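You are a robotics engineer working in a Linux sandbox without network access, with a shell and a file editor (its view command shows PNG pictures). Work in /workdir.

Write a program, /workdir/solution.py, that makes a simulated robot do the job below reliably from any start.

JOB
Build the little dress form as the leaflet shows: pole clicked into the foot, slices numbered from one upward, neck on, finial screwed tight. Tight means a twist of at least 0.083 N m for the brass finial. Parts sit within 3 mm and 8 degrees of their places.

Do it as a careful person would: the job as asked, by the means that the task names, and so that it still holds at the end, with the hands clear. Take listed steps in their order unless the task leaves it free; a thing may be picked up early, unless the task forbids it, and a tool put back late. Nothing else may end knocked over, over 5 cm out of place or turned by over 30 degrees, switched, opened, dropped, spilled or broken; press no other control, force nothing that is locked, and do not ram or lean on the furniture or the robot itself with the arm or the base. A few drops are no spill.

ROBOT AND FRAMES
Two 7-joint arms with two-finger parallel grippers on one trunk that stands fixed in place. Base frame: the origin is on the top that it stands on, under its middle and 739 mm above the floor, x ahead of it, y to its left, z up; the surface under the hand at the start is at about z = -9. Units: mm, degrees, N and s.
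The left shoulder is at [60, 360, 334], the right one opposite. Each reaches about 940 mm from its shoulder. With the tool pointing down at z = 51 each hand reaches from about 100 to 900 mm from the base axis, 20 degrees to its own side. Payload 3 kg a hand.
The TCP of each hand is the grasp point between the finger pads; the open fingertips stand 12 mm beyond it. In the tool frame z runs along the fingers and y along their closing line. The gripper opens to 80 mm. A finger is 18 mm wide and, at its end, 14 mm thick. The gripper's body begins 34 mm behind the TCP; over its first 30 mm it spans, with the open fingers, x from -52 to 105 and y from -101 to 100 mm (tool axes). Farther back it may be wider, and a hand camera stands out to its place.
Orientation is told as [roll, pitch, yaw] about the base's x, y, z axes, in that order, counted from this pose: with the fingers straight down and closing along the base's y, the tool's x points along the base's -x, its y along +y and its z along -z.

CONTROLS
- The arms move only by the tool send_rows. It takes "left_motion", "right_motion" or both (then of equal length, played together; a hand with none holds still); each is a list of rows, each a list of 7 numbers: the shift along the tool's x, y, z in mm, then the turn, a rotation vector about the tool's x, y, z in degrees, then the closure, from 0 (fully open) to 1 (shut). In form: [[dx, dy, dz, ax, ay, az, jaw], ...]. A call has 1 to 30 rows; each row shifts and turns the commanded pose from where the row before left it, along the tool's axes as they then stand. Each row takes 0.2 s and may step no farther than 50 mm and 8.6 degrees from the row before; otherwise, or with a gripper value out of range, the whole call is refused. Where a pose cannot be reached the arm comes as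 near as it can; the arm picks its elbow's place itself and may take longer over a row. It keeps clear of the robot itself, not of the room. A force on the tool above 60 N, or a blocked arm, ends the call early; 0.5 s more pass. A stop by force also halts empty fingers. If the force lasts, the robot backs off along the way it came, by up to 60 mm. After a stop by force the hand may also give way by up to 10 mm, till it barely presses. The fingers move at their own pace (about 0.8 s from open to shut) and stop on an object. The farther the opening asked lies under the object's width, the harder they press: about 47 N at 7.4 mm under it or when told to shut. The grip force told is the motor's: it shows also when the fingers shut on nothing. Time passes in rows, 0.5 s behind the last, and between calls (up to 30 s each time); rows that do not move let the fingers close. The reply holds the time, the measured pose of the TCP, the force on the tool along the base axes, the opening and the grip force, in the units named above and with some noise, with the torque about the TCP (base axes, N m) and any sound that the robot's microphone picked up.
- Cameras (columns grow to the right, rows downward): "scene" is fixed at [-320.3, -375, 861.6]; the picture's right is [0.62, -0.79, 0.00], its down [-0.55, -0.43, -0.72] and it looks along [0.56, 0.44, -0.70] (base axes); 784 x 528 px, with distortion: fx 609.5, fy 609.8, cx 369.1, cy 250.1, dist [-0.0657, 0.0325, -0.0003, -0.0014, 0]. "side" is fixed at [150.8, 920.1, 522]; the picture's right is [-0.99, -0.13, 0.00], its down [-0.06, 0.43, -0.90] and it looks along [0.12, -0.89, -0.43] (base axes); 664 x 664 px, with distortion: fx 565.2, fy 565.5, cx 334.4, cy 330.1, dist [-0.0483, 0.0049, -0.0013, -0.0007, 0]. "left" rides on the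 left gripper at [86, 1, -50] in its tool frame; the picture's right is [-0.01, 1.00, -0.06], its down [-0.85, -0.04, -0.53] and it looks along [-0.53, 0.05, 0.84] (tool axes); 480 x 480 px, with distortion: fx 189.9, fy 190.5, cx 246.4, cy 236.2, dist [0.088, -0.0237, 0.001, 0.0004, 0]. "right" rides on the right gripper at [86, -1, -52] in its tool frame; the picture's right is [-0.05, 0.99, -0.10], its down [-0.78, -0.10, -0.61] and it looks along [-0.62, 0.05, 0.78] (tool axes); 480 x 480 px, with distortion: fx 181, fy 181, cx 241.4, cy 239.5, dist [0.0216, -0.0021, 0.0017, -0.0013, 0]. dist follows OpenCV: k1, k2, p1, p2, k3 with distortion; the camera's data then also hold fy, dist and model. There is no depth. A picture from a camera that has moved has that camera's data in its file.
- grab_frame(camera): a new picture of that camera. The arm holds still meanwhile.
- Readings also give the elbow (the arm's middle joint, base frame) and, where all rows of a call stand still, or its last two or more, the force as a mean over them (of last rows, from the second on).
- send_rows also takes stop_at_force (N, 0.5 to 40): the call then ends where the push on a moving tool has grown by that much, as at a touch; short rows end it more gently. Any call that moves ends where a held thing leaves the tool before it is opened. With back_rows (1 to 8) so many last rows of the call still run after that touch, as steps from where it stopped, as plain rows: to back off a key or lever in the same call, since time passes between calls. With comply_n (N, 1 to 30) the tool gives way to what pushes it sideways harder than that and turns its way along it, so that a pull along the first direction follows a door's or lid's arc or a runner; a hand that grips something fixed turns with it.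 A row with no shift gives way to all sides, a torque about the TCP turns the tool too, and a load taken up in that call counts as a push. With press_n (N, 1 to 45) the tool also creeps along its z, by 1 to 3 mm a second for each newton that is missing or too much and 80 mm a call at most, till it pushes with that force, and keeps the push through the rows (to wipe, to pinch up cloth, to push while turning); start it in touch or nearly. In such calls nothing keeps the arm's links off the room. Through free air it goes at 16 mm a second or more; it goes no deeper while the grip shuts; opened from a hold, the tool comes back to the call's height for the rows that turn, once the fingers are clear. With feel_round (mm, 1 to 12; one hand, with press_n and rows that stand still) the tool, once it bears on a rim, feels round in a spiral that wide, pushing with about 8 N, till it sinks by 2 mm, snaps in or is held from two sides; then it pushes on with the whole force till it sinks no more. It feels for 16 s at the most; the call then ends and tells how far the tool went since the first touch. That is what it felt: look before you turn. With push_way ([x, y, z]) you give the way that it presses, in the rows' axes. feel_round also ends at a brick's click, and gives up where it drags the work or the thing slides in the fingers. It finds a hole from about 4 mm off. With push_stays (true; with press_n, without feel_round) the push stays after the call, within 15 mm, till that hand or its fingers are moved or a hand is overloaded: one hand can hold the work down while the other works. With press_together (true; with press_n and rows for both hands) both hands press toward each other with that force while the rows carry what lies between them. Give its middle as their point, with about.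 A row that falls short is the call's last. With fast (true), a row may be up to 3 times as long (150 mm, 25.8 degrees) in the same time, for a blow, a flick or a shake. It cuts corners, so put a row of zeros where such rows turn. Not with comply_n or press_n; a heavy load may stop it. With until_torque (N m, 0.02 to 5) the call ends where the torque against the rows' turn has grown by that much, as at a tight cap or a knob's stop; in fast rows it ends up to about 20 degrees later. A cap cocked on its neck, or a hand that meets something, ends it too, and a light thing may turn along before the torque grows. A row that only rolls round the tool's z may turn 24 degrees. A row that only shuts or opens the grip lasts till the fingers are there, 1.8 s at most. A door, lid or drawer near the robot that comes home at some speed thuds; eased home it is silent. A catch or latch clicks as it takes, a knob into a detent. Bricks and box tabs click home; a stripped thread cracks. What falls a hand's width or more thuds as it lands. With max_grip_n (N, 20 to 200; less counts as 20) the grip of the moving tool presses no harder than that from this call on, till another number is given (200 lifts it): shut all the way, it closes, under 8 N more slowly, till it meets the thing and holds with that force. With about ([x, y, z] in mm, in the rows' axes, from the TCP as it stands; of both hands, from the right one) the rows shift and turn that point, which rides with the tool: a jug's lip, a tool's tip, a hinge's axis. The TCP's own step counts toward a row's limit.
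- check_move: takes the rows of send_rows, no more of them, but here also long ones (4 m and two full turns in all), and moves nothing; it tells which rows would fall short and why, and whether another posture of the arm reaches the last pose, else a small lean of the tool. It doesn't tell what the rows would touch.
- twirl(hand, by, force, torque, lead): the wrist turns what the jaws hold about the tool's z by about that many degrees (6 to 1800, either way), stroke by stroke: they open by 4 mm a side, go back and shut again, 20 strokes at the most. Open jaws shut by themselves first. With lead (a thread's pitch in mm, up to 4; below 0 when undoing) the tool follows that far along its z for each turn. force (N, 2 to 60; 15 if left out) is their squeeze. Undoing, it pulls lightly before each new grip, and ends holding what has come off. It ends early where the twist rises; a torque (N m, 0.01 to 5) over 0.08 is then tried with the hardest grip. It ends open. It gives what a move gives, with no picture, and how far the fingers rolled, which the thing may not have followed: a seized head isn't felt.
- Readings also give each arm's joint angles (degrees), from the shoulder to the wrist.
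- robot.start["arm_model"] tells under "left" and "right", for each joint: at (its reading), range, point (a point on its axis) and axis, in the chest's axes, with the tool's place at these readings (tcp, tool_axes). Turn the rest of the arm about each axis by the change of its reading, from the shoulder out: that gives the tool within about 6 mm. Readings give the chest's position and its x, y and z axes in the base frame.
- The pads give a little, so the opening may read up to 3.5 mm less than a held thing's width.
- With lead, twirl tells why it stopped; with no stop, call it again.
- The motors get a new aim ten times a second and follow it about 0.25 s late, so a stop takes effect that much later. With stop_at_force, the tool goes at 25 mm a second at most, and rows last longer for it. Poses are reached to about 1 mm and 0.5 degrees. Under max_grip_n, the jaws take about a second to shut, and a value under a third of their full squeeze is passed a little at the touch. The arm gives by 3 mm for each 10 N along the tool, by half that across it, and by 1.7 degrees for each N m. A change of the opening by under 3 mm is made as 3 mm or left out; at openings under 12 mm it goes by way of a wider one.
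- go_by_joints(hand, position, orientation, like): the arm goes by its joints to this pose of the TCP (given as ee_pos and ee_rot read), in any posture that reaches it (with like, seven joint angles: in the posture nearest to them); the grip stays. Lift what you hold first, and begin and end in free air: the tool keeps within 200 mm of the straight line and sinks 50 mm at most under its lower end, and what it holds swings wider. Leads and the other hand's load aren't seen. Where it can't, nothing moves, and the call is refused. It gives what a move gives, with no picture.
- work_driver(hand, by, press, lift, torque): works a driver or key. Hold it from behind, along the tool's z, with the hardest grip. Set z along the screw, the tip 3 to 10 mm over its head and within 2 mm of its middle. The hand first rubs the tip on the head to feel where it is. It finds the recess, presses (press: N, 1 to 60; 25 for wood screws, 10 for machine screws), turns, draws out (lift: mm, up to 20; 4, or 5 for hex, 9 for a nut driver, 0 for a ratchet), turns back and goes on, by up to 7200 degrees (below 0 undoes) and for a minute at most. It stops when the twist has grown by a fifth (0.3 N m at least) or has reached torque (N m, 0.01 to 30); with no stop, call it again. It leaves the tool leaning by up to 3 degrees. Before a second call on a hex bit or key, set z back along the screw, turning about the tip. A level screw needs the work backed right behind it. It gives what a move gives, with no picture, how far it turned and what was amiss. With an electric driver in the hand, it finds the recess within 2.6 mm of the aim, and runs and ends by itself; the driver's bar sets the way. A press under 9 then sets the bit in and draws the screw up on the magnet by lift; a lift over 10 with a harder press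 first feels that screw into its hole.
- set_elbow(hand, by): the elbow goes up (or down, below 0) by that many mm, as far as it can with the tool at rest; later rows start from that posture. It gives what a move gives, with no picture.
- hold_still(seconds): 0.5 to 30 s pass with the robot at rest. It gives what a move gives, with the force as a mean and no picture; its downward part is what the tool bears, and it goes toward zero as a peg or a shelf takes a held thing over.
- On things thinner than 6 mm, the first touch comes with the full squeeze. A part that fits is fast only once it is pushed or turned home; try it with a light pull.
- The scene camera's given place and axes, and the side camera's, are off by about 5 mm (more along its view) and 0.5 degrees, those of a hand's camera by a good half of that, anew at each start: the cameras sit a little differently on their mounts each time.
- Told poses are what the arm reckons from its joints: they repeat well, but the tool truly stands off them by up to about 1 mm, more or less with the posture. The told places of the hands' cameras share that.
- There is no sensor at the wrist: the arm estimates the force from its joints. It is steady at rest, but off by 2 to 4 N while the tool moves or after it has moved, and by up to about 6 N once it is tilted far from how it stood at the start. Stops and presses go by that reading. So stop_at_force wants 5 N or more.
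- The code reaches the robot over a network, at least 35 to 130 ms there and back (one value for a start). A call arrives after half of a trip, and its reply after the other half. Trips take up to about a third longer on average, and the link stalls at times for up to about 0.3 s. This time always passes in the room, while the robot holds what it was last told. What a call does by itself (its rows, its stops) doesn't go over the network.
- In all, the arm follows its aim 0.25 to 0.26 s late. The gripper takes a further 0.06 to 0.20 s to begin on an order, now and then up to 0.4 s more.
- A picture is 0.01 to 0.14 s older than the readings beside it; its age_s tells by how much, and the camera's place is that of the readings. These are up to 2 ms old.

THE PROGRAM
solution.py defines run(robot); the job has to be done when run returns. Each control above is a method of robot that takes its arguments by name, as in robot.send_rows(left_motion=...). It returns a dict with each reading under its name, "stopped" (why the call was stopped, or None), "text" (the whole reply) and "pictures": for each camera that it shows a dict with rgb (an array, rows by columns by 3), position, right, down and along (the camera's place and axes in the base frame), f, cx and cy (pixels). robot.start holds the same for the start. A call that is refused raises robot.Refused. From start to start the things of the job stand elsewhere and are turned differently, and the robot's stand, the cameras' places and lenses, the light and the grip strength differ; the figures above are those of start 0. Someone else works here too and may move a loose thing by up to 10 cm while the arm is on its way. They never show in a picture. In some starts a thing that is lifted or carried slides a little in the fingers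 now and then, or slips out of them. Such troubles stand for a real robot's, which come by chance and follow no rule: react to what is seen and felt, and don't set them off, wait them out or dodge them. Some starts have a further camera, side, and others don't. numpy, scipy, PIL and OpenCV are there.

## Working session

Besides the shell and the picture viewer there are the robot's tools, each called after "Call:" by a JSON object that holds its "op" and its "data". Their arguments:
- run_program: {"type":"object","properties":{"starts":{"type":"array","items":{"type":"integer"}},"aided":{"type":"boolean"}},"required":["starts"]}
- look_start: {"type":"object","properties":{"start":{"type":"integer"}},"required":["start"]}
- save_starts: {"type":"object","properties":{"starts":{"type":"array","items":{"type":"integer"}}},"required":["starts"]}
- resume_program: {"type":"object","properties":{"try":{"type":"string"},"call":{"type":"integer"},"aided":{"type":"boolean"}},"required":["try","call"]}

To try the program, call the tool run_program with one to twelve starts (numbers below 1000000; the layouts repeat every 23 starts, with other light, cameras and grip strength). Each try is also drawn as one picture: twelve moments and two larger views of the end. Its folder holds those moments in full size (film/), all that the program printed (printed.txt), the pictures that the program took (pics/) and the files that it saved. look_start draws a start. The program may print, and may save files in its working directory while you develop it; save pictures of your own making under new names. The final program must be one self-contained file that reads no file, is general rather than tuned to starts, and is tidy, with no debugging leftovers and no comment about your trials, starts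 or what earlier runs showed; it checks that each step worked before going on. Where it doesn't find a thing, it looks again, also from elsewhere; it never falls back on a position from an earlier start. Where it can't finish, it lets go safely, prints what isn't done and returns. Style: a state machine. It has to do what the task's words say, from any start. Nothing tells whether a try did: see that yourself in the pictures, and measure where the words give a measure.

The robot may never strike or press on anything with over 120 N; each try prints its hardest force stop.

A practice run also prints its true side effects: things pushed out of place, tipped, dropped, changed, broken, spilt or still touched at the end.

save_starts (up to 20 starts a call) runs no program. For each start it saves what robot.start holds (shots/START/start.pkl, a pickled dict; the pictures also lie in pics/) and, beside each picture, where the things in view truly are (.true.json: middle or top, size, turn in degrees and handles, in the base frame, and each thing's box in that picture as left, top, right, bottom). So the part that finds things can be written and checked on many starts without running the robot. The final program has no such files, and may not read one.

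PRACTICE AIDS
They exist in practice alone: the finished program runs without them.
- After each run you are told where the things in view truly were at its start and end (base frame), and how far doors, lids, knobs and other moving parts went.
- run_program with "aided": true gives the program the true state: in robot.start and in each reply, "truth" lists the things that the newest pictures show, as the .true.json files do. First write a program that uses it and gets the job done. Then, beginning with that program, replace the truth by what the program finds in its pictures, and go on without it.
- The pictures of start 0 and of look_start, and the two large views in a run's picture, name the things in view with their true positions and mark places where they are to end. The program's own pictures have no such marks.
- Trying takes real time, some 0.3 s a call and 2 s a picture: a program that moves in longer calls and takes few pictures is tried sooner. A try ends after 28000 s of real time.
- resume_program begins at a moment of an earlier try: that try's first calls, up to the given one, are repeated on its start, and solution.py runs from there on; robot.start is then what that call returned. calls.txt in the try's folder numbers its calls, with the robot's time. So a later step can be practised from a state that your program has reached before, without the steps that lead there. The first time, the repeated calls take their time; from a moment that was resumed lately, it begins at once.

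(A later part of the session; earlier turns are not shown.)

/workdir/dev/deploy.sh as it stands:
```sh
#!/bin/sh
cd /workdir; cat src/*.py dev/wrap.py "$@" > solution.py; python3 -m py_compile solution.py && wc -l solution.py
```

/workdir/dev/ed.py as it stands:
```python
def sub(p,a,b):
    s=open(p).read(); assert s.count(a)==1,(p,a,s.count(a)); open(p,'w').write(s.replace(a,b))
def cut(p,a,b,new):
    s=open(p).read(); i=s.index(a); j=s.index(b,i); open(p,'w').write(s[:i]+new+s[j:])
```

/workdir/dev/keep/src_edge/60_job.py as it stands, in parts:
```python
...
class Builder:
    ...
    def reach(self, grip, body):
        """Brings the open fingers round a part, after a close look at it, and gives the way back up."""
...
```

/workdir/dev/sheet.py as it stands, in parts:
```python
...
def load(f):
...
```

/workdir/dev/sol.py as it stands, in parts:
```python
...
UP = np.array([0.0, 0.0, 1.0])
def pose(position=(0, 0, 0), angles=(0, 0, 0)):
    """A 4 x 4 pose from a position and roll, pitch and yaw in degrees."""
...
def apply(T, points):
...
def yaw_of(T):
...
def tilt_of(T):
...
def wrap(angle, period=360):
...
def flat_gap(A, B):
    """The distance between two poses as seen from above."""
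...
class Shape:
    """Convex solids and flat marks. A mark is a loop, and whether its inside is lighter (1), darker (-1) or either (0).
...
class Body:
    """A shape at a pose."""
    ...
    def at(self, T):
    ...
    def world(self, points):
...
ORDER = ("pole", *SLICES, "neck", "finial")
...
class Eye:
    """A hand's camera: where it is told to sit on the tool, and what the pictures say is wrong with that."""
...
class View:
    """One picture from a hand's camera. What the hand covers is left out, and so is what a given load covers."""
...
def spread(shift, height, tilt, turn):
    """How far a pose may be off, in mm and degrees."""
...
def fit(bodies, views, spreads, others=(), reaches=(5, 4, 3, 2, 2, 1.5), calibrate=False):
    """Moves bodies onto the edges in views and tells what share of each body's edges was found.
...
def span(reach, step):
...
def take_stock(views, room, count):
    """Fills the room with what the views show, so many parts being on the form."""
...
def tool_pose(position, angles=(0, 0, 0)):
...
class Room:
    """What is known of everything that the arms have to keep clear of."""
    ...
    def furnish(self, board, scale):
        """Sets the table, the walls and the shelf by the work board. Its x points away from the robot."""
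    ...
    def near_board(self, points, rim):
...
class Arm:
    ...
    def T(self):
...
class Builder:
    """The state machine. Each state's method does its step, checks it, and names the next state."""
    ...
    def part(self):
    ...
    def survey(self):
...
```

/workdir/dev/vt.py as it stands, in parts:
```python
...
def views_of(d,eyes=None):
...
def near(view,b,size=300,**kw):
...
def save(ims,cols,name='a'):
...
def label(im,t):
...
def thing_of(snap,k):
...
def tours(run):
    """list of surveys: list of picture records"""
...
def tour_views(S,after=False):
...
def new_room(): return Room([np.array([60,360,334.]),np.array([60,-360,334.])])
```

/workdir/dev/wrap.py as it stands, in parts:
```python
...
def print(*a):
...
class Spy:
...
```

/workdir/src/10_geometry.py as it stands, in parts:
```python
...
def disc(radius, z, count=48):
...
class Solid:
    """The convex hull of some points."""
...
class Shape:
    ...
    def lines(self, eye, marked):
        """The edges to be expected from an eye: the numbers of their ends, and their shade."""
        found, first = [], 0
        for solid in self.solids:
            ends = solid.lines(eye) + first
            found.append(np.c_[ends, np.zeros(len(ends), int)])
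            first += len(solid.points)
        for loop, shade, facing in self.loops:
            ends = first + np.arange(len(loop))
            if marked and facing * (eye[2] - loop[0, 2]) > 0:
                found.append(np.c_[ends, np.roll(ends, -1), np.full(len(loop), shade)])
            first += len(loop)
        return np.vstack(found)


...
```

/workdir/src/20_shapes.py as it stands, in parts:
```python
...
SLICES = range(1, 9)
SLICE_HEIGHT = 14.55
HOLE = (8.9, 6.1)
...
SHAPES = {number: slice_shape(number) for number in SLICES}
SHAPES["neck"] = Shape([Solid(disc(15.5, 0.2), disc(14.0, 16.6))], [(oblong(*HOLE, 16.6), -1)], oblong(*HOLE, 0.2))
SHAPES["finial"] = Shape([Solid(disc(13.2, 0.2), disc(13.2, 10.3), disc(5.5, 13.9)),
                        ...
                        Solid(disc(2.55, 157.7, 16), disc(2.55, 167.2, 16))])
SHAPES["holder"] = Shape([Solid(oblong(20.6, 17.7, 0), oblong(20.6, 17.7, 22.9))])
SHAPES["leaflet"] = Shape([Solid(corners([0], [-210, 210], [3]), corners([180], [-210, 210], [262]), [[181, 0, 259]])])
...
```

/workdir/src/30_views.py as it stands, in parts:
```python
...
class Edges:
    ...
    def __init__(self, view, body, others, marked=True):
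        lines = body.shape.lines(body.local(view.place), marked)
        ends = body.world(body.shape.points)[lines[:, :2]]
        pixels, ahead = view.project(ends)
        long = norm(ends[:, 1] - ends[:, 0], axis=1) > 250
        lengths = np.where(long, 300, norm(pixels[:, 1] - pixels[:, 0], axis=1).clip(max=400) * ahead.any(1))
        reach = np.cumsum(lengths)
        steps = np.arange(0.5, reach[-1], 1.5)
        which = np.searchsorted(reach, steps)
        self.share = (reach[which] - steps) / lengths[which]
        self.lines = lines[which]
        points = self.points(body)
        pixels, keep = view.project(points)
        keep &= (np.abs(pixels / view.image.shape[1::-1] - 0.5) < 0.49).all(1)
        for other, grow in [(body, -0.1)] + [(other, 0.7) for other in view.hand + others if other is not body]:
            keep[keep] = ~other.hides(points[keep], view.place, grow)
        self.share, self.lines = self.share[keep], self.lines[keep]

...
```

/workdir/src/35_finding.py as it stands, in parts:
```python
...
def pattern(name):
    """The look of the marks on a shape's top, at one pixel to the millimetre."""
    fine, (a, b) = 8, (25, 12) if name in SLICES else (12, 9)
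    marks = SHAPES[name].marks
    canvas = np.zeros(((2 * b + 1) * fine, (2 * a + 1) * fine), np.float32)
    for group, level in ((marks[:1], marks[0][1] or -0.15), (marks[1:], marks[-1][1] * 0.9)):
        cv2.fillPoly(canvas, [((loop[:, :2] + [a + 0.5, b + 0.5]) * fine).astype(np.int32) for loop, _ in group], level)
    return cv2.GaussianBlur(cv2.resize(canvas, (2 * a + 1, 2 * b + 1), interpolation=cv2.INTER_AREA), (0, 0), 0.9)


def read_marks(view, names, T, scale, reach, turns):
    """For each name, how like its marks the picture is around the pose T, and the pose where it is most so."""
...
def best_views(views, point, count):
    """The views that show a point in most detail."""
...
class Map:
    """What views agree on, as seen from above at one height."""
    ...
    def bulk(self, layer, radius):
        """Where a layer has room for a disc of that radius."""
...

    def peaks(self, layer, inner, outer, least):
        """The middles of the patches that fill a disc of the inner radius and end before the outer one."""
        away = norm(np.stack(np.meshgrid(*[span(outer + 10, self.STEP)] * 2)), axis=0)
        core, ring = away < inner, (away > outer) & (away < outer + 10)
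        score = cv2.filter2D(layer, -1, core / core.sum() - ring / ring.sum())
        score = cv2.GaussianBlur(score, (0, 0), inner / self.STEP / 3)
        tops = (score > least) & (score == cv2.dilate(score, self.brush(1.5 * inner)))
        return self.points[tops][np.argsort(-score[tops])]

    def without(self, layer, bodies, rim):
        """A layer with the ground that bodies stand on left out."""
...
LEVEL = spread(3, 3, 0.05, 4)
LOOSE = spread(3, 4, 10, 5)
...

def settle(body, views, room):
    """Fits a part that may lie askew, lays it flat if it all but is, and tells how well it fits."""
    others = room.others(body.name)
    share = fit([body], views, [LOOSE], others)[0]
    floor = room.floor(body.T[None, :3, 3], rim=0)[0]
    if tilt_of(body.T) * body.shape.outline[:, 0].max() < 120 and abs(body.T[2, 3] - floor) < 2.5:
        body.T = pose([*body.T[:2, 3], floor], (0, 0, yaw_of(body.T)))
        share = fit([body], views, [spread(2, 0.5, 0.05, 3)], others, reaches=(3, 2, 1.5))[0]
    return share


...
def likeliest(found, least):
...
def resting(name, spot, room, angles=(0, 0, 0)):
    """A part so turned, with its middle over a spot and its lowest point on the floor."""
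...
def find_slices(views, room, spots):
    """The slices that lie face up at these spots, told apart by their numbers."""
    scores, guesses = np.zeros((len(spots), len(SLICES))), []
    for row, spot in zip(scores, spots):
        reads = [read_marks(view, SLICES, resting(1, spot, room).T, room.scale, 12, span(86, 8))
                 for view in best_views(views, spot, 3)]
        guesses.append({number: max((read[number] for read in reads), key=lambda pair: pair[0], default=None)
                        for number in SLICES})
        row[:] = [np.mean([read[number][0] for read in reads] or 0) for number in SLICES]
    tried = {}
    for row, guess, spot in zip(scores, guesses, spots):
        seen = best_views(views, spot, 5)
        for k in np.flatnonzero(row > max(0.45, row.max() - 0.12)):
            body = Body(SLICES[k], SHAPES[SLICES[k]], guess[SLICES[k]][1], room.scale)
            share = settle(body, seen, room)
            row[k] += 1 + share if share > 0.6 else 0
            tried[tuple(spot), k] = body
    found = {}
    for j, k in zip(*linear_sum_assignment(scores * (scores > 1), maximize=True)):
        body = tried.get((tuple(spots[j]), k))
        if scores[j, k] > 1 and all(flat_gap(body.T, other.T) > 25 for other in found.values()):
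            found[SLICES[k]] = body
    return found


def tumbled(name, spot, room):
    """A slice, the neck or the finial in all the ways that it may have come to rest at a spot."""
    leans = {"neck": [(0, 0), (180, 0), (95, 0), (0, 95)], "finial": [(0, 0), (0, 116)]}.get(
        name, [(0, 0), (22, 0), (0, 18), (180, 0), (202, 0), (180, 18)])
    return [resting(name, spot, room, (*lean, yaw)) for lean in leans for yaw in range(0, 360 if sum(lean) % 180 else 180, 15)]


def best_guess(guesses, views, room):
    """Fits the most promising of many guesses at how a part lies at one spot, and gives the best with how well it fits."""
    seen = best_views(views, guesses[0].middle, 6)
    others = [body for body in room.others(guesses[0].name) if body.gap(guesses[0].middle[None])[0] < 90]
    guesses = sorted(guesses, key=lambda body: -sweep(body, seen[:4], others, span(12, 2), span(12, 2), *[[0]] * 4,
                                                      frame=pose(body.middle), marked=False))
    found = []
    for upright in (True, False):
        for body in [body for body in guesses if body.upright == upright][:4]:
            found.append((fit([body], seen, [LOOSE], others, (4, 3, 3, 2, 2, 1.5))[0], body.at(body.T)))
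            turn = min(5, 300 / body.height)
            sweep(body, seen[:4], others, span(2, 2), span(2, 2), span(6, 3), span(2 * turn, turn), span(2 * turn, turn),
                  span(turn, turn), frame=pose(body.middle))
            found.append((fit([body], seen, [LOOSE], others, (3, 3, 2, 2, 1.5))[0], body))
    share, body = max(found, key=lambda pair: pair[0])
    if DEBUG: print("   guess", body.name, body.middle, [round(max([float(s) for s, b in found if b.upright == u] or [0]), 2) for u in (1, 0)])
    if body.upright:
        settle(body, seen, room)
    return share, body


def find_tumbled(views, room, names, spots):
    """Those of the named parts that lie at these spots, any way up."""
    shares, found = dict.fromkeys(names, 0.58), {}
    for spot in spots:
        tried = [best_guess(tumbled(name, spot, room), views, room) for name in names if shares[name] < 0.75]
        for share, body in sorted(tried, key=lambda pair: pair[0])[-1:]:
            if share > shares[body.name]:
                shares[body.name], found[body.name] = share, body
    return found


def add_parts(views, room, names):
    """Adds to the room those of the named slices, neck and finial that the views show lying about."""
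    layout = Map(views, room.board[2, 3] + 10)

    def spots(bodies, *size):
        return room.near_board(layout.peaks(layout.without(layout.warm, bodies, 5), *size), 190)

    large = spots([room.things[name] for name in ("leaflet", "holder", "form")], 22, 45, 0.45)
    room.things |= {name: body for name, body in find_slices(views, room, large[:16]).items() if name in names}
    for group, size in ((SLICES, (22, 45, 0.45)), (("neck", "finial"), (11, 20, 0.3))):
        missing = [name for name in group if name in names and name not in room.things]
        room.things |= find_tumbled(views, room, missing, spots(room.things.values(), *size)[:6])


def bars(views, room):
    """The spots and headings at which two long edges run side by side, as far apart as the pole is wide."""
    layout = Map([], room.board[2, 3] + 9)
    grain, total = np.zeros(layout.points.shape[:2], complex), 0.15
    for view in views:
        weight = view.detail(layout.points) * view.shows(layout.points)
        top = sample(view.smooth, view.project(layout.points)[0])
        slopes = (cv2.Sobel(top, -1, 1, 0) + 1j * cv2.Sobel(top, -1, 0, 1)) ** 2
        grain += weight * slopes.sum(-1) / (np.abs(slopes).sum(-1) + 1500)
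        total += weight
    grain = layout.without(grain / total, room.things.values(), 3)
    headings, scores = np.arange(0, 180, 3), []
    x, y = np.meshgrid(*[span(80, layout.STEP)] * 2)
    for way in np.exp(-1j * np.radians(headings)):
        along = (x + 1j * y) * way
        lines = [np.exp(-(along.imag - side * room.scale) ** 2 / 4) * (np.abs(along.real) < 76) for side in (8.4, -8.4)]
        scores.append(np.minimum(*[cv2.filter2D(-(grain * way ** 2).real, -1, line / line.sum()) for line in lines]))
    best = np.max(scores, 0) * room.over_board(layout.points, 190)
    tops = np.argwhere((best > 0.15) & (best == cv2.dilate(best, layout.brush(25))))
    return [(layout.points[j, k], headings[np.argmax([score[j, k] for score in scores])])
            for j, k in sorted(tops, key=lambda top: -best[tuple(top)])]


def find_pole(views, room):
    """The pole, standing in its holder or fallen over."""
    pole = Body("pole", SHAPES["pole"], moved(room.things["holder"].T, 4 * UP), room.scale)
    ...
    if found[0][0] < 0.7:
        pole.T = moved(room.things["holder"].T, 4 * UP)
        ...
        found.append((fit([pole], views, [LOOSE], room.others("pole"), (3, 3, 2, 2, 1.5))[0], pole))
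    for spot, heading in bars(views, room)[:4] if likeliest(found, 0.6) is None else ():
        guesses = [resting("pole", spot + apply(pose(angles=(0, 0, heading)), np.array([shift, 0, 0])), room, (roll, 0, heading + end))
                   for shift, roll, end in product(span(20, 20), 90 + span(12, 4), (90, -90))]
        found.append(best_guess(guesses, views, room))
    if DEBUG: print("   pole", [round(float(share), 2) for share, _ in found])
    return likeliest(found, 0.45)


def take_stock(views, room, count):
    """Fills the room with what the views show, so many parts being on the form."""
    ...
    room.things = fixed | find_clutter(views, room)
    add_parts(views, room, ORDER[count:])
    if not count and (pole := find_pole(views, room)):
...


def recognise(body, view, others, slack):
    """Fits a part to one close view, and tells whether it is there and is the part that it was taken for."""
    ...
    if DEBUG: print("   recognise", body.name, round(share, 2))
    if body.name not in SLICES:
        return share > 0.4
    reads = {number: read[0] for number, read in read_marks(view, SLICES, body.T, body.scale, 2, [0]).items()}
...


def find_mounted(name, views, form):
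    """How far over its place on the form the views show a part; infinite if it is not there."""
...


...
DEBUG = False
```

```bash
cd /workdir && python3 - <<'E'
exec(open('dev/ed.py').read())
F='src/35_finding.py'; S='src/20_shapes.py'
sub(S,'SHAPES["neck"] =','SHAPES["blank"] = Shape(SHAPES[1].solids, SHAPES[1].marks[:1])\nSHAPES["neck"] =')
sub(S,'SHAPES["holder"] =','SHAPES["stud"] = Shape(SHAPES["pole"].solids[1:])\nSHAPES["holder"] =')
sub(S,'SLICE_HEIGHT = 14.55','FACES = (*SLICES, "blank")  # a slice\'s underside bears no number\nSLICE_HEIGHT = 14.55')
sub(F,'(25, 12) if name in SLICES else','(25, 12) if name in FACES else')
cut(F,'    scores, guesses = np.zeros((len(spots), len(SLICES))), []','    found = {}\n    for j, k in zip(*linear','''    scores, tried = np.zeros((len(spots), len(SLICES))), {}
    for j, spot in enumerate(spots):
        seen = best_views(views, spot, 5)
        reads = [read_marks(view, FACES, resting(1, spot, room).T, room.scale, 12, span(86, 8)) for view in seen[:3]]
        *likeness, blank = [np.mean([read[face][0] for read in reads] or 0) for face in FACES]
        for k, number in enumerate(SLICES):
            if likeness[k] > max(0.45, max(likeness) - 0.12, blank):
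                body = Body(number, SHAPES[number], likeliest([read[number] for read in reads], 0), room.scale)
                share = settle(body, seen, room)
                if DEBUG: print("   slice", number, np.array([likeness[k], blank, share]))
                scores[j, k], tried[j, k] = (share > 0.6) * (1 + likeness[k] + share), body
''')
cut(F,'    for j, k in zip(*linear','def tumbled(','''    for j, k in zip(*linear_sum_assignment(scores, maximize=True)):
        if scores[j, k] and all(flat_gap(tried[j, k].T, other.T) > 25 for other in found.values()):
            found[SLICES[k]] = tried[j, k]
    return found


''')
sub(F,'''            if share > shares[body.name]:''','''            if share > max(shares[body.name], 0.55 if body.upright else 0.68):''')
sub(F,'dict.fromkeys(names, 0.58)','dict.fromkeys(names, 0)')
sub(F,'''    for spot, heading in bars(views, room)[:4] if likeliest(found, 0.6) is None else ():
        guesses = [resting("pole", spot + apply(pose(angles=(0, 0, heading)), np.array([shift, 0, 0])), room, (roll, 0, heading + end))
                   for shift, roll, end in product(span(20, 20), 90 + span(12, 4), (90, -90))]
        found.append(best_guess(guesses, views, room))
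    if DEBUG: print("   pole", [round(float(share), 2) for share, _ in found])
    return likeliest(found, 0.45)
''','''    for spot, heading in bars(views, room)[:5] if likeliest(found, 0.6) is None else ():
        lying = [resting("pole", spot, room, (90 + lean, 0, heading + 90)) for lean in span(12, 3)]
        found.append(best_guess([body.at(body.T @ pose(shift * UP)) for body in lying for shift in span(48, 24)], views, room))
    if DEBUG: print("   pole", [round(float(share), 2) for share, _ in found])
    pole = likeliest(found, 0.45)
    return pole and stud_end(pole, views)


def stud_end(pole, views):
    """The pole as it is or end for end, whichever puts its stud where the views show one."""
    studs = [Body("stud", SHAPES["stud"], T, pole.scale) for T in (pole.T, pole.T @ pose(157.7 * UP, (180, 0, 0)))]
    shares = [fit([stud.at(stud.T)], views, [spread(0.5, 0.5, 0.05, 0.05)], [pole.at(stud.T)][:0], (2, 1.5))[0] for stud in studs]
    if DEBUG: print("   studs", np.array(shares))
    return pole if pole.upright else pole.at(studs[np.argmax(shares)].T)
''')
E
(./py 035_start0 035_start3 < dev/fallen.py >/tmp/a & sleep 1;./py 035_start6 035_start8 < dev/fallen.py >/tmp/b; wait); cat /tmp/a /tmp/b | grep -v "guess\|slice"; cat /tmp/a /tmp/b | grep "  slice" | tr -d '[]' | awk '{d=$3-$4; if(d<m[$2]||!($2 in m))m[$2]=d; if($5<s[$2]||!($2 in s))s[$2]=$5} END{for(k in m)print k,m[k],s[k]}'
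```

```text
   pole [0.13, 0.17, 0.76, 0.65, 0.51, 0.46, 0.59]
   studs [0.48 0.2 ]
035_start0 1 25s ['pole(90) ok', 'finial(116) ok']
   pole [0.17, 0.12, 0.82, 0.44, 0.37, 0.63, 0.59]
   studs [0.64 0.24]
035_start0 2 65s ['pole(90) ok', '3(180) ok', '4(0) MISSING', '6(24) ok', 'neck(180) MISSING', 'finial(116) ok']
   pole [0.17, 0.15, 0.88, 0.57, 0.57, 0.41, 0.36]
   studs [0.6  0.26]
035_start0 3 49s ['pole(90) ok', '3(180) ok', '5(8) ok', '6(18) ok', 'neck(180) BAD e430 t95', 'finial(116) ok']
   pole [0.14, 0.18, 0.74, 0.51, 0.59, 0.51, 0.5]
   studs [0.28 0.34]
035_start3 1 30s ['pole(90) BAD e10 t90', '4(7) ok']
   pole [0.15, 0.15, 0.56, 0.69, 0.68, 0.68, 0.54]
   studs [0.19 0.29]
035_start3 2 43s ['pole(90) BAD e10 t90', '1(180) ok', '3(164) ok', '4(7) ok']
   pole [0.15, 0.13, 0.75, 0.51, 0.44, 0.45, 0.48]
   studs [0.15 0.21]
035_start3 3 123s ['pole(90) BAD e10 t91', '1(180) BAD e55 t155', '2(24) MISSING', '3(163) BAD e118 t180', '4(26) MISSING', '5(180) ok', 'finial(0) BAD e372 t114']
   pole [0.17, 0.19, 0.78, 0.33, 0.65, 0.47, 0.59]
   studs [0.35 0.55]
035_start6 1 30s ['pole(90) ok', '1(14) ok', 'finial(116) ok']
   pole [0.16, 0.18, 0.85, 0.44, 0.61, 0.47, 0.59]
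   studs [0.36 0.59]
035_start6 2 29s ['pole(90) ok', '1(14) ok', '7(15) ok', 'finial(116) ok']
   pole [0.15, 0.19, 0.78, 0.5, 0.49, 0.56, 0.46]
   studs [0.31 0.66]
035_start6 3 29s ['pole(90) ok', '1(14) ok', '7(15) ok', 'finial(116) ok']
   pole [0.13, 0.11, 0.48, 0.57, 0.45, 0.51, 0.83]
   studs [0.06 0.23]
035_start8 1 67s ['pole(90) ok', '1(22) BAD e382 t0', '2(180) BAD e382 t158', '4(22) ok', 'neck(0) MISSING', 'finial(116) ok']
   pole [0.16, 0.17, 0.51, 0.46, 0.46, 0.77, 0.55]
   studs [0.09 0.24]
035_start8 2 92s ['pole(90) ok', '1(22) BAD e249 t0', '2(180) BAD e248 t158', '4(21) MISSING', 'neck(0) MISSING', 'finial(116) ok']
   pole [0.15, 0.16, 0.55, 0.47, 0.71, 0.5, 0.4]
   studs [0.18 0.23]
035_start8 3 72s ['pole(90) ok', '1(22) BAD e249 t0', '2(180) BAD e248 t158', '4(21) ok', 'finial(116) ok']
1  
2  
3  
4  
5  
6  
7  
8  
```

```bash
cd /workdir && grep -m12 "slice\|guess [12]" /tmp/b; grep "guess neck" /tmp/a | sed -n 8,16p; ./py <<'E'
ims=[]
for run,k,names in (('035_start8',1,(1,2)),('035_start0',3,('neck',))):
    TT=tours(run); sn=TT[0][0]['after']; S=TT[k]
    S[0]['snap']=sn; V,T=tour_views(S); room=new_room(); room.furnish(sn['board'],sn['scale']); room.things['form']=thing_of(sn,'form')
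    sol.find_pole=lambda *a:None
    take_stock(V,room,0)
    for n in names:
        b=room.things[n]; bv=best_views(V,b.middle,6); print(n,b.middle,len(bv))
        ims+=[label(near(v,b,220),n) for v in (bv*4)[:4]]
save(ims,4)
E
```

```text
   slice 1 [0.86 0.8  0.41]
   slice 3 [0.92 0.8  0.91]
   slice 5 [0.9  0.8  0.44]
   slice 7 [0.87 0.8  0.52]
   slice 1 [0.9  0.83 0.57]
   slice 3 [0.91 0.83 0.38]
   slice 5 [0.85 0.83 0.51]
   slice 7 [0.96 0.83 0.94]
   slice 1 [0.9  0.83 0.86]
   slice 3 [0.85 0.83 0.29]
   slice 7 [0.86 0.83 0.61]
   slice 6 [0.9  0.55 0.45]
   guess neck [  51.13 -110.09    1.96] [0.18, 0.29]
   guess neck [393.39 208.27   5.97] [0.47, 0.39]
   guess neck [257.2  489.49  -0.39] [0.37, 0.71]
   guess neck [289.4  439.29  -2.57] [0.28, 0.36]
   guess neck [  50.62 -110.11    1.06] [0.18, 0.29]
   guess neck [  44.7  -162.51   -3.19] [0.14, 0.27]
   guess neck [252.66 228.27   9.7 ] [0.39, 0.43]
   guess neck [385.74 324.72   8.31] [0.96, 0.59]
   guess neck [324.31 155.    -2.47] [0.4, 0.41]
1 [233.47  31.84  10.01] 6
2 [ 320.26 -340.45   20.14] 4
neck [256.33 491.48  -2.32] 4
```

View /workdir/pics/a.png

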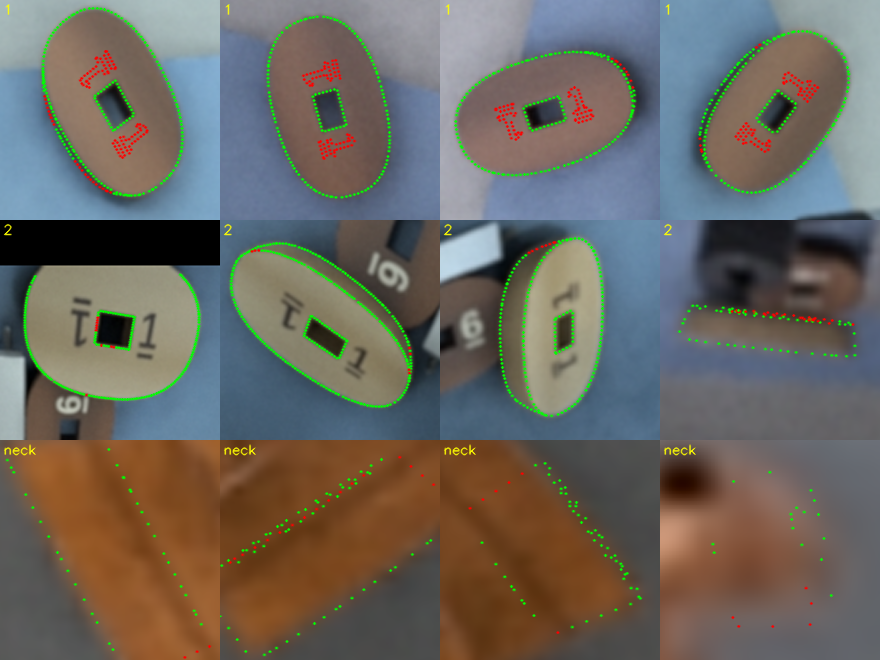

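```bash
cd /workdir && python3 - <<'E'
exec(open('dev/ed.py').read())
F='src/35_finding.py'; S='src/20_shapes.py'; G='src/10_geometry.py'; V='src/30_views.py'
sub(S,'SHAPES["blank"] = Shape(SHAPES[1].solids, SHAPES[1].marks[:1])\n','INK = {number: Shape([], SHAPES[number].marks[1:]) for number in SLICES}\n')
sub(S,'FACES = (*SLICES, "blank")  # a slice\'s underside bears no number\n','')
sub(F,'(25, 12) if name in FACES else','(25, 12) if name in SLICES else')
sub(G,'found, first = [], 0','found, first = [np.zeros((0, 3), int)], 0')
sub(V,'np.arange(0.5, reach[-1], 1.5)','np.arange(0.5, lengths.sum(), 1.5)')
cut(F,'        reads = [read_marks(view, FACES','    found = {}\n    for j, k in zip(*linear','''        reads = [read_marks(view, SLICES, resting(1, spot, room).T, room.scale, 12, span(86, 8)) for view in seen[:3]]
        likeness = np.array([np.mean([read[number][0] for read in reads] or 0) for number in SLICES])
        for k in np.flatnonzero(likeness > max(0.45, likeness.max() - 0.12)):
            body = tried[j, k] = Body(SLICES[k], SHAPES[SLICES[k]], likeliest([read[SLICES[k]] for read in reads], 0), room.scale)
            share = settle(body, seen, room)
            if DEBUG and share > 0.5: print("   slice", body.name, np.array([likeness[k], share, shown(INK[body.name], body, seen[:3])]))
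            if share > 0.55 and shown(INK[body.name], body, seen[:3]) > 0.4:
                scores[j, k] = 1 + likeness[k] + share
''')
sub(F,'def settle(','''def shown(shape, body, views):
    """What share of the edges of a shape, which is a detail of a body, the views show."""
    return fit([Body("detail", shape, body.T, body.scale)], views, [spread(0.5, 0.5, 0.05, 0.05)], reaches=(2, 1.5))[0]


def settle(''')
cut(F,'def stud_end(','def take_stock(','''def stud_end(pole, views):
    """The pole as it is or end for end, whichever puts its stud where the views show one."""
    ends = [pole] + [pole.at(pole.T @ pose(157.7 * UP, (180, 0, 0)))] * (not pole.upright)
    if DEBUG: print("   studs", np.array([shown(SHAPES["stud"], body, views) for body in ends]))
    return max(ends, key=lambda body: shown(SHAPES["stud"], body, views))


''')
sub(S,'SHAPES["stud"] = Shape(SHAPES["pole"].solids[1:])','SHAPES["stud"] = Shape([Solid(disc(2.55, 160.5, 16), disc(2.55, 167.2, 16))])')
cut(F,'''    layout = Map(views, room.board[2, 3] + 10)

    def spots''','def bars(','''    layout = Map(views, room.board[2, 3] + 10)
    warm = layout.without(layout.warm, [room.things[name] for name in ("leaflet", "holder", "form")], 4)
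    found = find_slices(views, room, room.near_board(layout.peaks(warm, 22, 45, 0.45), 190)[:16])
    room.things |= {name: found[name] for name in names if name in found}
    for group, size in ((SLICES, (22, 45, 0.45)), (("neck", "finial"), (11, 20, 0.3))):
        spots = layout.peaks(layout.without(layout.small_fry(warm), room.things.values(), 5), *size)
        missing = [name for name in group if name in names and name not in room.things]
        room.things |= find_tumbled(views, room, missing, room.near_board(spots, 190)[:6])


''')
sub(F,'    def peaks(','''    def small_fry(self, layer):
        """A layer without the patches that are far larger than any part."""
        labels = cv2.connectedComponents(self.bulk(layer, 5))[1]
        return layer * (np.bincount(labels.ravel())[labels] * self.STEP ** 2 < 22000)

    def peaks(''')
cut(F,'    if body.name not in SLICES:\n        return share > 0.4','def find_mounted(','''    if body.name == "pole":
        return share > 0.4 and stud_end(body, [view]) is body
    if body.name not in SLICES or not body.upright:
        return share > 0.4
    reads = {number: read[0] for number, read in read_marks(view, SLICES, body.T, body.scale, 2, [0]).items()}
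    if DEBUG: print("   reads", np.round(list(reads.values()), 2), round(shown(INK[body.name], body, [view]), 2))
    return min(share, shown(INK[body.name], body, [view])) > 0.4 and reads[body.name] > max(reads.values()) - 0.02


''')
E
(./py 035_start0 035_start3 < dev/fallen.py >/tmp/a & sleep 1;./py 035_start6 035_start8 < dev/fallen.py >/tmp/b; wait); cat /tmp/a /tmp/b | grep -v "guess\|slice\|  pole"; cat /tmp/a /tmp/b | grep "  slice" | tr -d '[]' | awk '$4>.7{print $5}' | sort -n | head -5 | xargs
```

```text
   studs [0.39 0.13]
035_start0 1 22s ['pole(90) ok', 'finial(116) ok']
   studs [0.57 0.16]
035_start0 2 66s ['pole(90) ok', '3(180) ok', '4(0) MISSING', '6(24) ok', 'neck(180) MISSING', 'finial(116) ok']
   studs [0.62 0.29]
035_start0 3 41s ['pole(90) ok', '3(180) ok', '5(8) ok', '6(18) ok', 'neck(180) MISSING', 'finial(116) ok']
   studs [0.18 0.05]
035_start3 1 30s ['pole(90) BAD e10 t90', '4(7) ok']
   studs [0.07 0.15]
035_start3 2 49s ['pole(90) BAD e10 t90', '1(180) ok', '3(164) ok', '4(7) ok']
   studs [0.13 0.08]
035_start3 3 136s ['pole(90) BAD e11 t90', '1(180) BAD e55 t155', '2(24) MISSING', '3(163) BAD e118 t180', '4(26) MISSING', '5(180) ok']
   studs [0.12 0.39]
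035_start6 1 26s ['pole(90) ok', '1(14) ok', 'neck(0) MISSING', 'finial(116) ok']
   studs [0.07 0.53]
035_start6 2 30s ['pole(90) ok', '1(14) ok', '7(15) ok', 'neck(0) MISSING', 'finial(116) ok']
   studs [0.15 0.54]
035_start6 3 32s ['pole(90) ok', '1(14) ok', '7(15) ok', 'finial(116) ok']
   studs [0.04 0.32]
035_start8 1 53s ['pole(90) ok', '1(22) BAD e382 t0', '2(180) BAD e382 t158', '4(22) ok', 'neck(0) MISSING', 'finial(116) ok']
   studs [0.05 0.33]
035_start8 2 66s ['pole(90) ok', '1(22) BAD e249 t0', '2(180) BAD e248 t158', '4(21) MISSING', 'finial(116) ok']
   studs [0.16 0.35]
035_start8 3 56s ['pole(90) ok', '1(22) BAD e249 t0', '2(180) BAD e248 t158', '4(21) ok', 'neck(0) MISSING', 'finial(116) ok']
0.63 0.71 0.74 0.76 0.79
```

```bash
cd /workdir && python3 - <<'E'
exec(open('dev/ed.py').read())
F='src/35_finding.py'
sub(F,'return layer * (np.bincount(labels.ravel())[labels] * self.STEP ** 2 < 22000)','return layer * ((labels == 0) | (np.bincount(labels.ravel())[labels] * self.STEP ** 2 < 22000))')
sub(F,'for share, body in sorted(tried, key=lambda pair: pair[0])[-1:]:','for share, body in sorted(tried, key=lambda pair: pair[0] + 0.13 * pair[1].upright)[-1:]:')
E
cat > dev/firsts.py <<'E'
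import glob
sol.DEBUG=False
for s in map(int,sys.argv[1:]):
    d=load(s); V=views_of(d); room=new_room(); t=time.time(); take_stock(V,room,0); T=d['T']; out=[]
    for n in ORDER:
        b=room.things.get(n)
        if b is None: out.append(f'{n} MISSING'); continue
        e=b.middle-T[n]['centre']; tl=np.degrees(np.arccos(b.T[2,2].clip(-1,1))); dy=wrap(yaw_of(b.T)-T[n]['yaw'],180)*(n!='finial')
        if norm(e[:2])>1.5 or abs(e[2])>2.5 or abs(tl-T[n]['tilt'])>3 or abs(dy)>3: out.append(f"{n} {e.round(1)} tilt {tl:.0f}/{T[n]['tilt']} yaw {dy:.0f}")
    print(s,'%.0fs'%(time.time()-t),out)
E
(./py 24 25 27 28 31 32 < dev/firsts.py >/tmp/a & sleep 1;./py 35 36 37 40 41 43 < dev/firsts.py >/tmp/b; wait); cat /tmp/a /tmp/b; (./py 035_start6 < dev/fallen.py >/tmp/a & sleep 1;./py 035_start8 < dev/fallen.py >/tmp/b; wait); grep -h ^035 /tmp/a /tmp/b
```

```text
24 20s ['pole [-0.3 -0.4 -3.6] tilt 0/0 yaw 0', '1 [-0.  -0.3 -3.5] tilt 0/0 yaw 1', '2 [-0.9  0.2 -3.2] tilt 0/0 yaw -0', '3 [-1.2  0.3 -3.1] tilt 6/6 yaw -0', '4 [-0.5 -0.2 -4. ] tilt 8/8 yaw -1', '5 [-0.9 -0.5 -3.1] tilt 0/0 yaw -0', '6 [-0.4  0.1 -3.6] tilt 0/0 yaw 0', '7 [-0.5 -0.1 -3.2] tilt 0/0 yaw -0', '8 [-0.3 -0.  -3.2] tilt 0/0 yaw -0', 'neck [-0.9  0.2 -3.4] tilt 0/0 yaw -0', 'finial [-0.4  0.3 -3.4] tilt 0/0 yaw 0']
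25 24s []
27 17s []
28 17s []
31 19s []
32 27s []
35 26s ['neck [ 0.2  0.2 -0.5] tilt 0/0 yaw -54']
36 18s []
37 30s ['8 MISSING', 'neck [0.6 0.4 0.5] tilt 0/0 yaw -8']
40 20s []
41 25s ['pole [-0.  -0.4 -3.7] tilt 0/0 yaw 0', '1 [ 0.1  0.3 -4.1] tilt 0/0 yaw -0', '2 [ 0.2  0.4 -4.2] tilt 0/0 yaw -0', '3 [-0.2 -0.1 -3.9] tilt 0/0 yaw -0', '4 [ 1.1  0.8 -4. ] tilt 0/0 yaw -1', '5 [-0.2 -0.1 -3.9] tilt 0/0 yaw 0', '6 [ 0.1  0.4 -4.1] tilt 0/0 yaw 0', '7 [-0.2 -0.7 -4.1] tilt 0/0 yaw -0', '8 [-0.3 -0.  -3.6] tilt 0/0 yaw -0', 'neck [ 0.6  0.1 -4.3] tilt 0/0 yaw -0', 'finial [ 0.4  0.9 -4.4] tilt 0/0 yaw 0']
43 29s []
035_start6 1 27s ['pole(90) ok', '1(14) ok', 'finial(116) ok']
035_start6 2 26s ['pole(90) ok', '1(14) ok', '7(15) ok', 'finial(116) ok']
035_start6 3 27s ['pole(90) ok', '1(14) ok', '7(15) ok', 'finial(116) ok']
035_start8 1 52s ['pole(90) ok', '1(22) ok', '2(180) ok', '4(22) ok', 'neck(0) MISSING', 'finial(116) ok']
035_start8 2 62s ['pole(90) ok', '1(22) ok', '2(180) ok', '4(21) MISSING', 'neck(0) MISSING', 'finial(116) ok']
035_start8 3 57s ['pole(90) ok', '1(22) ok', '2(180) ok', '4(21) ok', 'finial(116) ok']
```

```bash
cd /workdir && python3 - <<'E'
exec(open('dev/ed.py').read())
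F='src/35_finding.py'
sub(F,'frame=pose(body.middle), marked=False))','frame=pose(body.middle), marked=body.name not in SLICES))')
E
cat dev/build.sh; sed 's/sol.DEBUG=False/sol.DEBUG=True/' dev/firsts.py > /tmp/f.py; ./py 37 35 < /tmp/f.py | grep -v "slice [1-7]"; cat dev/keep/src_w5/*.py > /tmp/old.py; ./py <<'E'
sys.path.insert(0,'/tmp'); import old
for s in (24,41,37):
    d=load(s); st=d['start']; eyes={k:old.Eye(st['pictures'][k],tool_pose(st[k+'_ee_pos'],st[k+'_ee_rot'])) for k in ('left','right')}
    V=[old.View(p,eyes[k],v.get('opening',80)) for v in d['views'] for k,p in v['pictures'].items()]
    room=old.Room([np.array([60,360,334.]),np.array([60,-360,334.])]); old.take_stock(V,room,0); print(s,len(V),list(room.things),room.things[2].world(7.3*UP)-d['T'][2]['centre'])
E
```

```text
#!/bin/sh
cd /workdir; cat src/*.py > dev/sol.py
   guess 8 [ 461.23 -113.95   14.86] [0.52, 0.51]
   guess 8 [125.16 -51.77   2.59] [0.16, 0.28]
   guess 8 [472.88 393.48   8.86] [0.22, 0.3]
   guess neck [456.94 375.61  14.36] [0.97, 0.75]
   guess finial [456.6  374.61  22.28] [0.48, 0.45]
   guess finial [266.07 408.78  19.88] [0.84, 0.68]
   pole [0.61, 0.57]
   studs [0.61]
37 30s ['8 MISSING']
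   slice 8 [0.94 0.78 0.92]
   guess neck [196.6   57.12   0.21] [0.36, 0.36]
   guess finial [194.85  58.58  10.84] [0.85, 0.56]
   guess neck [364.47 248.32   4.4 ] [0.91, 0.58]
   pole [0.76]
   studs [0.57]
35 19s []
24 12 ['holder', 'leaflet', 'form', ('clutter', 0), 1, 2, 3, 4, 5, 6, 7, 8, 'neck', 'finial', 'pole'] [-0.93  0.17 -3.19]
41 12 ['holder', 'leaflet', 'form', ('clutter', 0), 1, 2, 3, 4, 5, 6, 7, 8, 'neck', 'finial', 'pole'] [ 0.19  0.41 -4.21]
37 12 ['holder', 'leaflet', 'form', ('clutter', 0), 1, 2, 3, 4, 5, 6, 7, 8, 'neck', 'finial', 'pole'] [ 0.25 -0.54  0.28]
```

```bash
cd /workdir && grep -m1 "err mean" runs/0[23]*/log.txt | cut -c6-100; ./py <<'E'
d=load(37); V=views_of(d); room=new_room(); sol.find_tumbled=lambda *a:{}; take_stock(V,room,0); T=d['T']; print(T[8])
spot=np.array(T[8]['centre'],float); seen=best_views(V,spot,5)
b=Body(8,SHAPES[8],read_marks(seen[0],[8],resting(1,spot,room).T,room.scale,12,span(86,8))[8][1],room.scale); print(settle(b,seen,room),shown(INK[8],b,seen[:3]),b.middle)
save([near(v,b,200) for v in seen],5)
E
```

```text
021_start1/log.txt:   err mean [ 0.49 -1.31 -0.41] max [0.93 1.95 1.62]
021_start2/log.txt:   err mean [ 0.12 -0.31 -0.21] max [0.67 2.12 0.52]
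021_start4/log.txt:   err mean [-0.14 -0.25  0.18] max [0.67 0.86 0.83]
021_start5/log.txt:   err mean [ 0.11 -0.01  0.09] max [0.64 0.67 0.85]
030_start19/log.txt:   err mean [ 0.38  0.06 -0.51] max [1.17 1.01 1.46]
030_start2/log.txt:   err mean [ 0.09 -0.16 -0.28] max [0.64 1.75 0.68]
030_start4/log.txt:   err mean [-0.16 -0.18  0.02] max [0.67 0.71 0.86]
030_start5/log.txt:   err mean [ 0.17 -0.06  0.22] max [0.7  0.67 0.85]
035_start0/log.txt:   err mean [ 0.5  -0.16 -0.51] max [1.13 0.72 1.12]
035_start3/log.txt:   err mean [ 0.86 -0.2  -0.74] max [1.75 0.73 1.49]
035_start6/log.txt:   err mean [0.47 0.52 0.09] max [1.29 1.52 0.83]
035_start8/log.txt:   err mean [-0.44  0.05  0.05] max [1.06 1.43 1.42]
{'name': 'number eight slice', 'centre': [461.0, -114.0, 13.0], 'size': [88.0, 48.0, 15.0], 'yaw': 161.0, 'tilt': 0, 'foot_top_z': [5.0, 21.0]}
0.7186720467723411 0.9275183936183372 [ 462.06 -113.92   13.67]
```

View /workdir/pics/a.png

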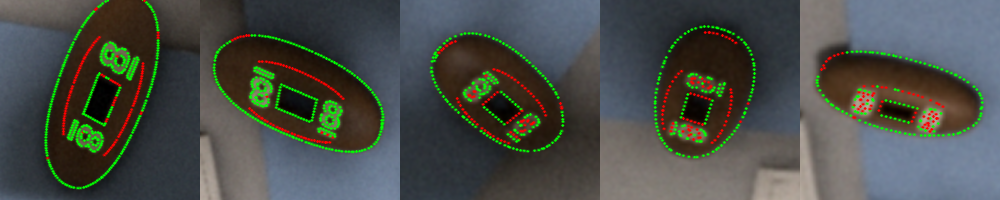

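```bash
cd /workdir && python3 - <<'E'
exec(open('dev/ed.py').read())
F='src/35_finding.py'
sub(F,'if share > 0.55 and shown(INK[body.name], body, seen[:3]) > 0.4:','if share > 0.45 and shown(INK[body.name], body, seen[:3]) > 0.35:')
cut(F,'def add_parts(','def bars(','')
cut(F,'    add_parts(views, room, ORDER[count:])','def recognise(','''    layout = Map(views, room.board[2, 3] + 10)
    warm = layout.without(layout.warm, fixed.values(), 4)
    slices = find_slices(views, room, room.near_board(layout.peaks(warm, 22, 45, 0.45), 190)[:16])
    room.things |= {name: slices[name] for name in ORDER[count:] if name in slices}
    calibrate(views, room, board)
    for group, size in ((SLICES, (22, 45, 0.45)), (("neck", "finial"), (11, 20, 0.3))):
        spots = layout.peaks(layout.without(layout.small_fry(warm), room.things.values(), 5), *size)
        missing = [name for name in ORDER[count:] if name in group and name not in room.things]
        room.things |= find_tumbled(views, room, missing, room.near_board(spots, 190)[:6])
    if not count and (pole := find_pole(views, room)):
        room.things["pole"] = pole
    calibrate(views, room, board)


def calibrate(views, room, board):
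    """Fits the board, the things on it and the cameras to one another."""
    bodies = [board] + [body for body in room.things.values() if body.name not in ("leaflet", "clutter")]
    fit(bodies, views, [LOOSE if tilt_of(body.T) > 0.5 else LEVEL for body in bodies], reaches=(3, 3, 2, 2, 1.5), calibrate=True)
    room.furnish(board.T, board.scale)


''')
E
(./py 24 25 27 28 31 32 < dev/firsts.py >/tmp/a & sleep 1;./py 35 36 37 40 41 43 < dev/firsts.py >/tmp/b; wait); cat /tmp/a /tmp/b | cut -c1-200
```

```text
24 23s ['pole [-0.3 -0.4 -3.6] tilt 0/0 yaw 0', '1 [-0.  -0.3 -3.5] tilt 0/0 yaw 0', '2 [-0.9  0.2 -3.2] tilt 0/0 yaw -0', '3 [-1.2  0.3 -3.1] tilt 6/6 yaw -0', '4 [-0.5 -0.2 -4. ] tilt 8/8 yaw -1', '
25 28s []
27 19s []
28 18s []
31 20s []
32 18s []
35 22s []
36 20s []
37 18s []
40 21s []
41 25s ['pole [-0.1 -0.4 -3.7] tilt 0/0 yaw 0', '1 [ 0.1  0.3 -4. ] tilt 0/0 yaw -0', '2 [ 0.2 -0.2 -4. ] tilt 0/0 yaw 0', '3 [ 0.1 -0.4 -3.8] tilt 0/0 yaw -0', '4 [ 0.5  0.1 -3.9] tilt 0/0 yaw -1', '
43 28s []
```

```bash
cd /workdir && cat > dev/only_survey.py <<'E'
def run(robot):
  try:
    b=Builder(Spy(robot)); b.survey(); T=b.link.robot.truth
    E=[body.middle-T[k]['centre'] for k,body in b.room.things.items() if k in ORDER]
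    print('Err',len(E),np.mean(E,0),np.abs(E).max(0),[a.eye.error[:3] for a in b.arms])
  except Exception: print(traceback.format_exc())
E
dev/deploy.sh dev/only_survey.py
```

```text
1954 solution.py
```

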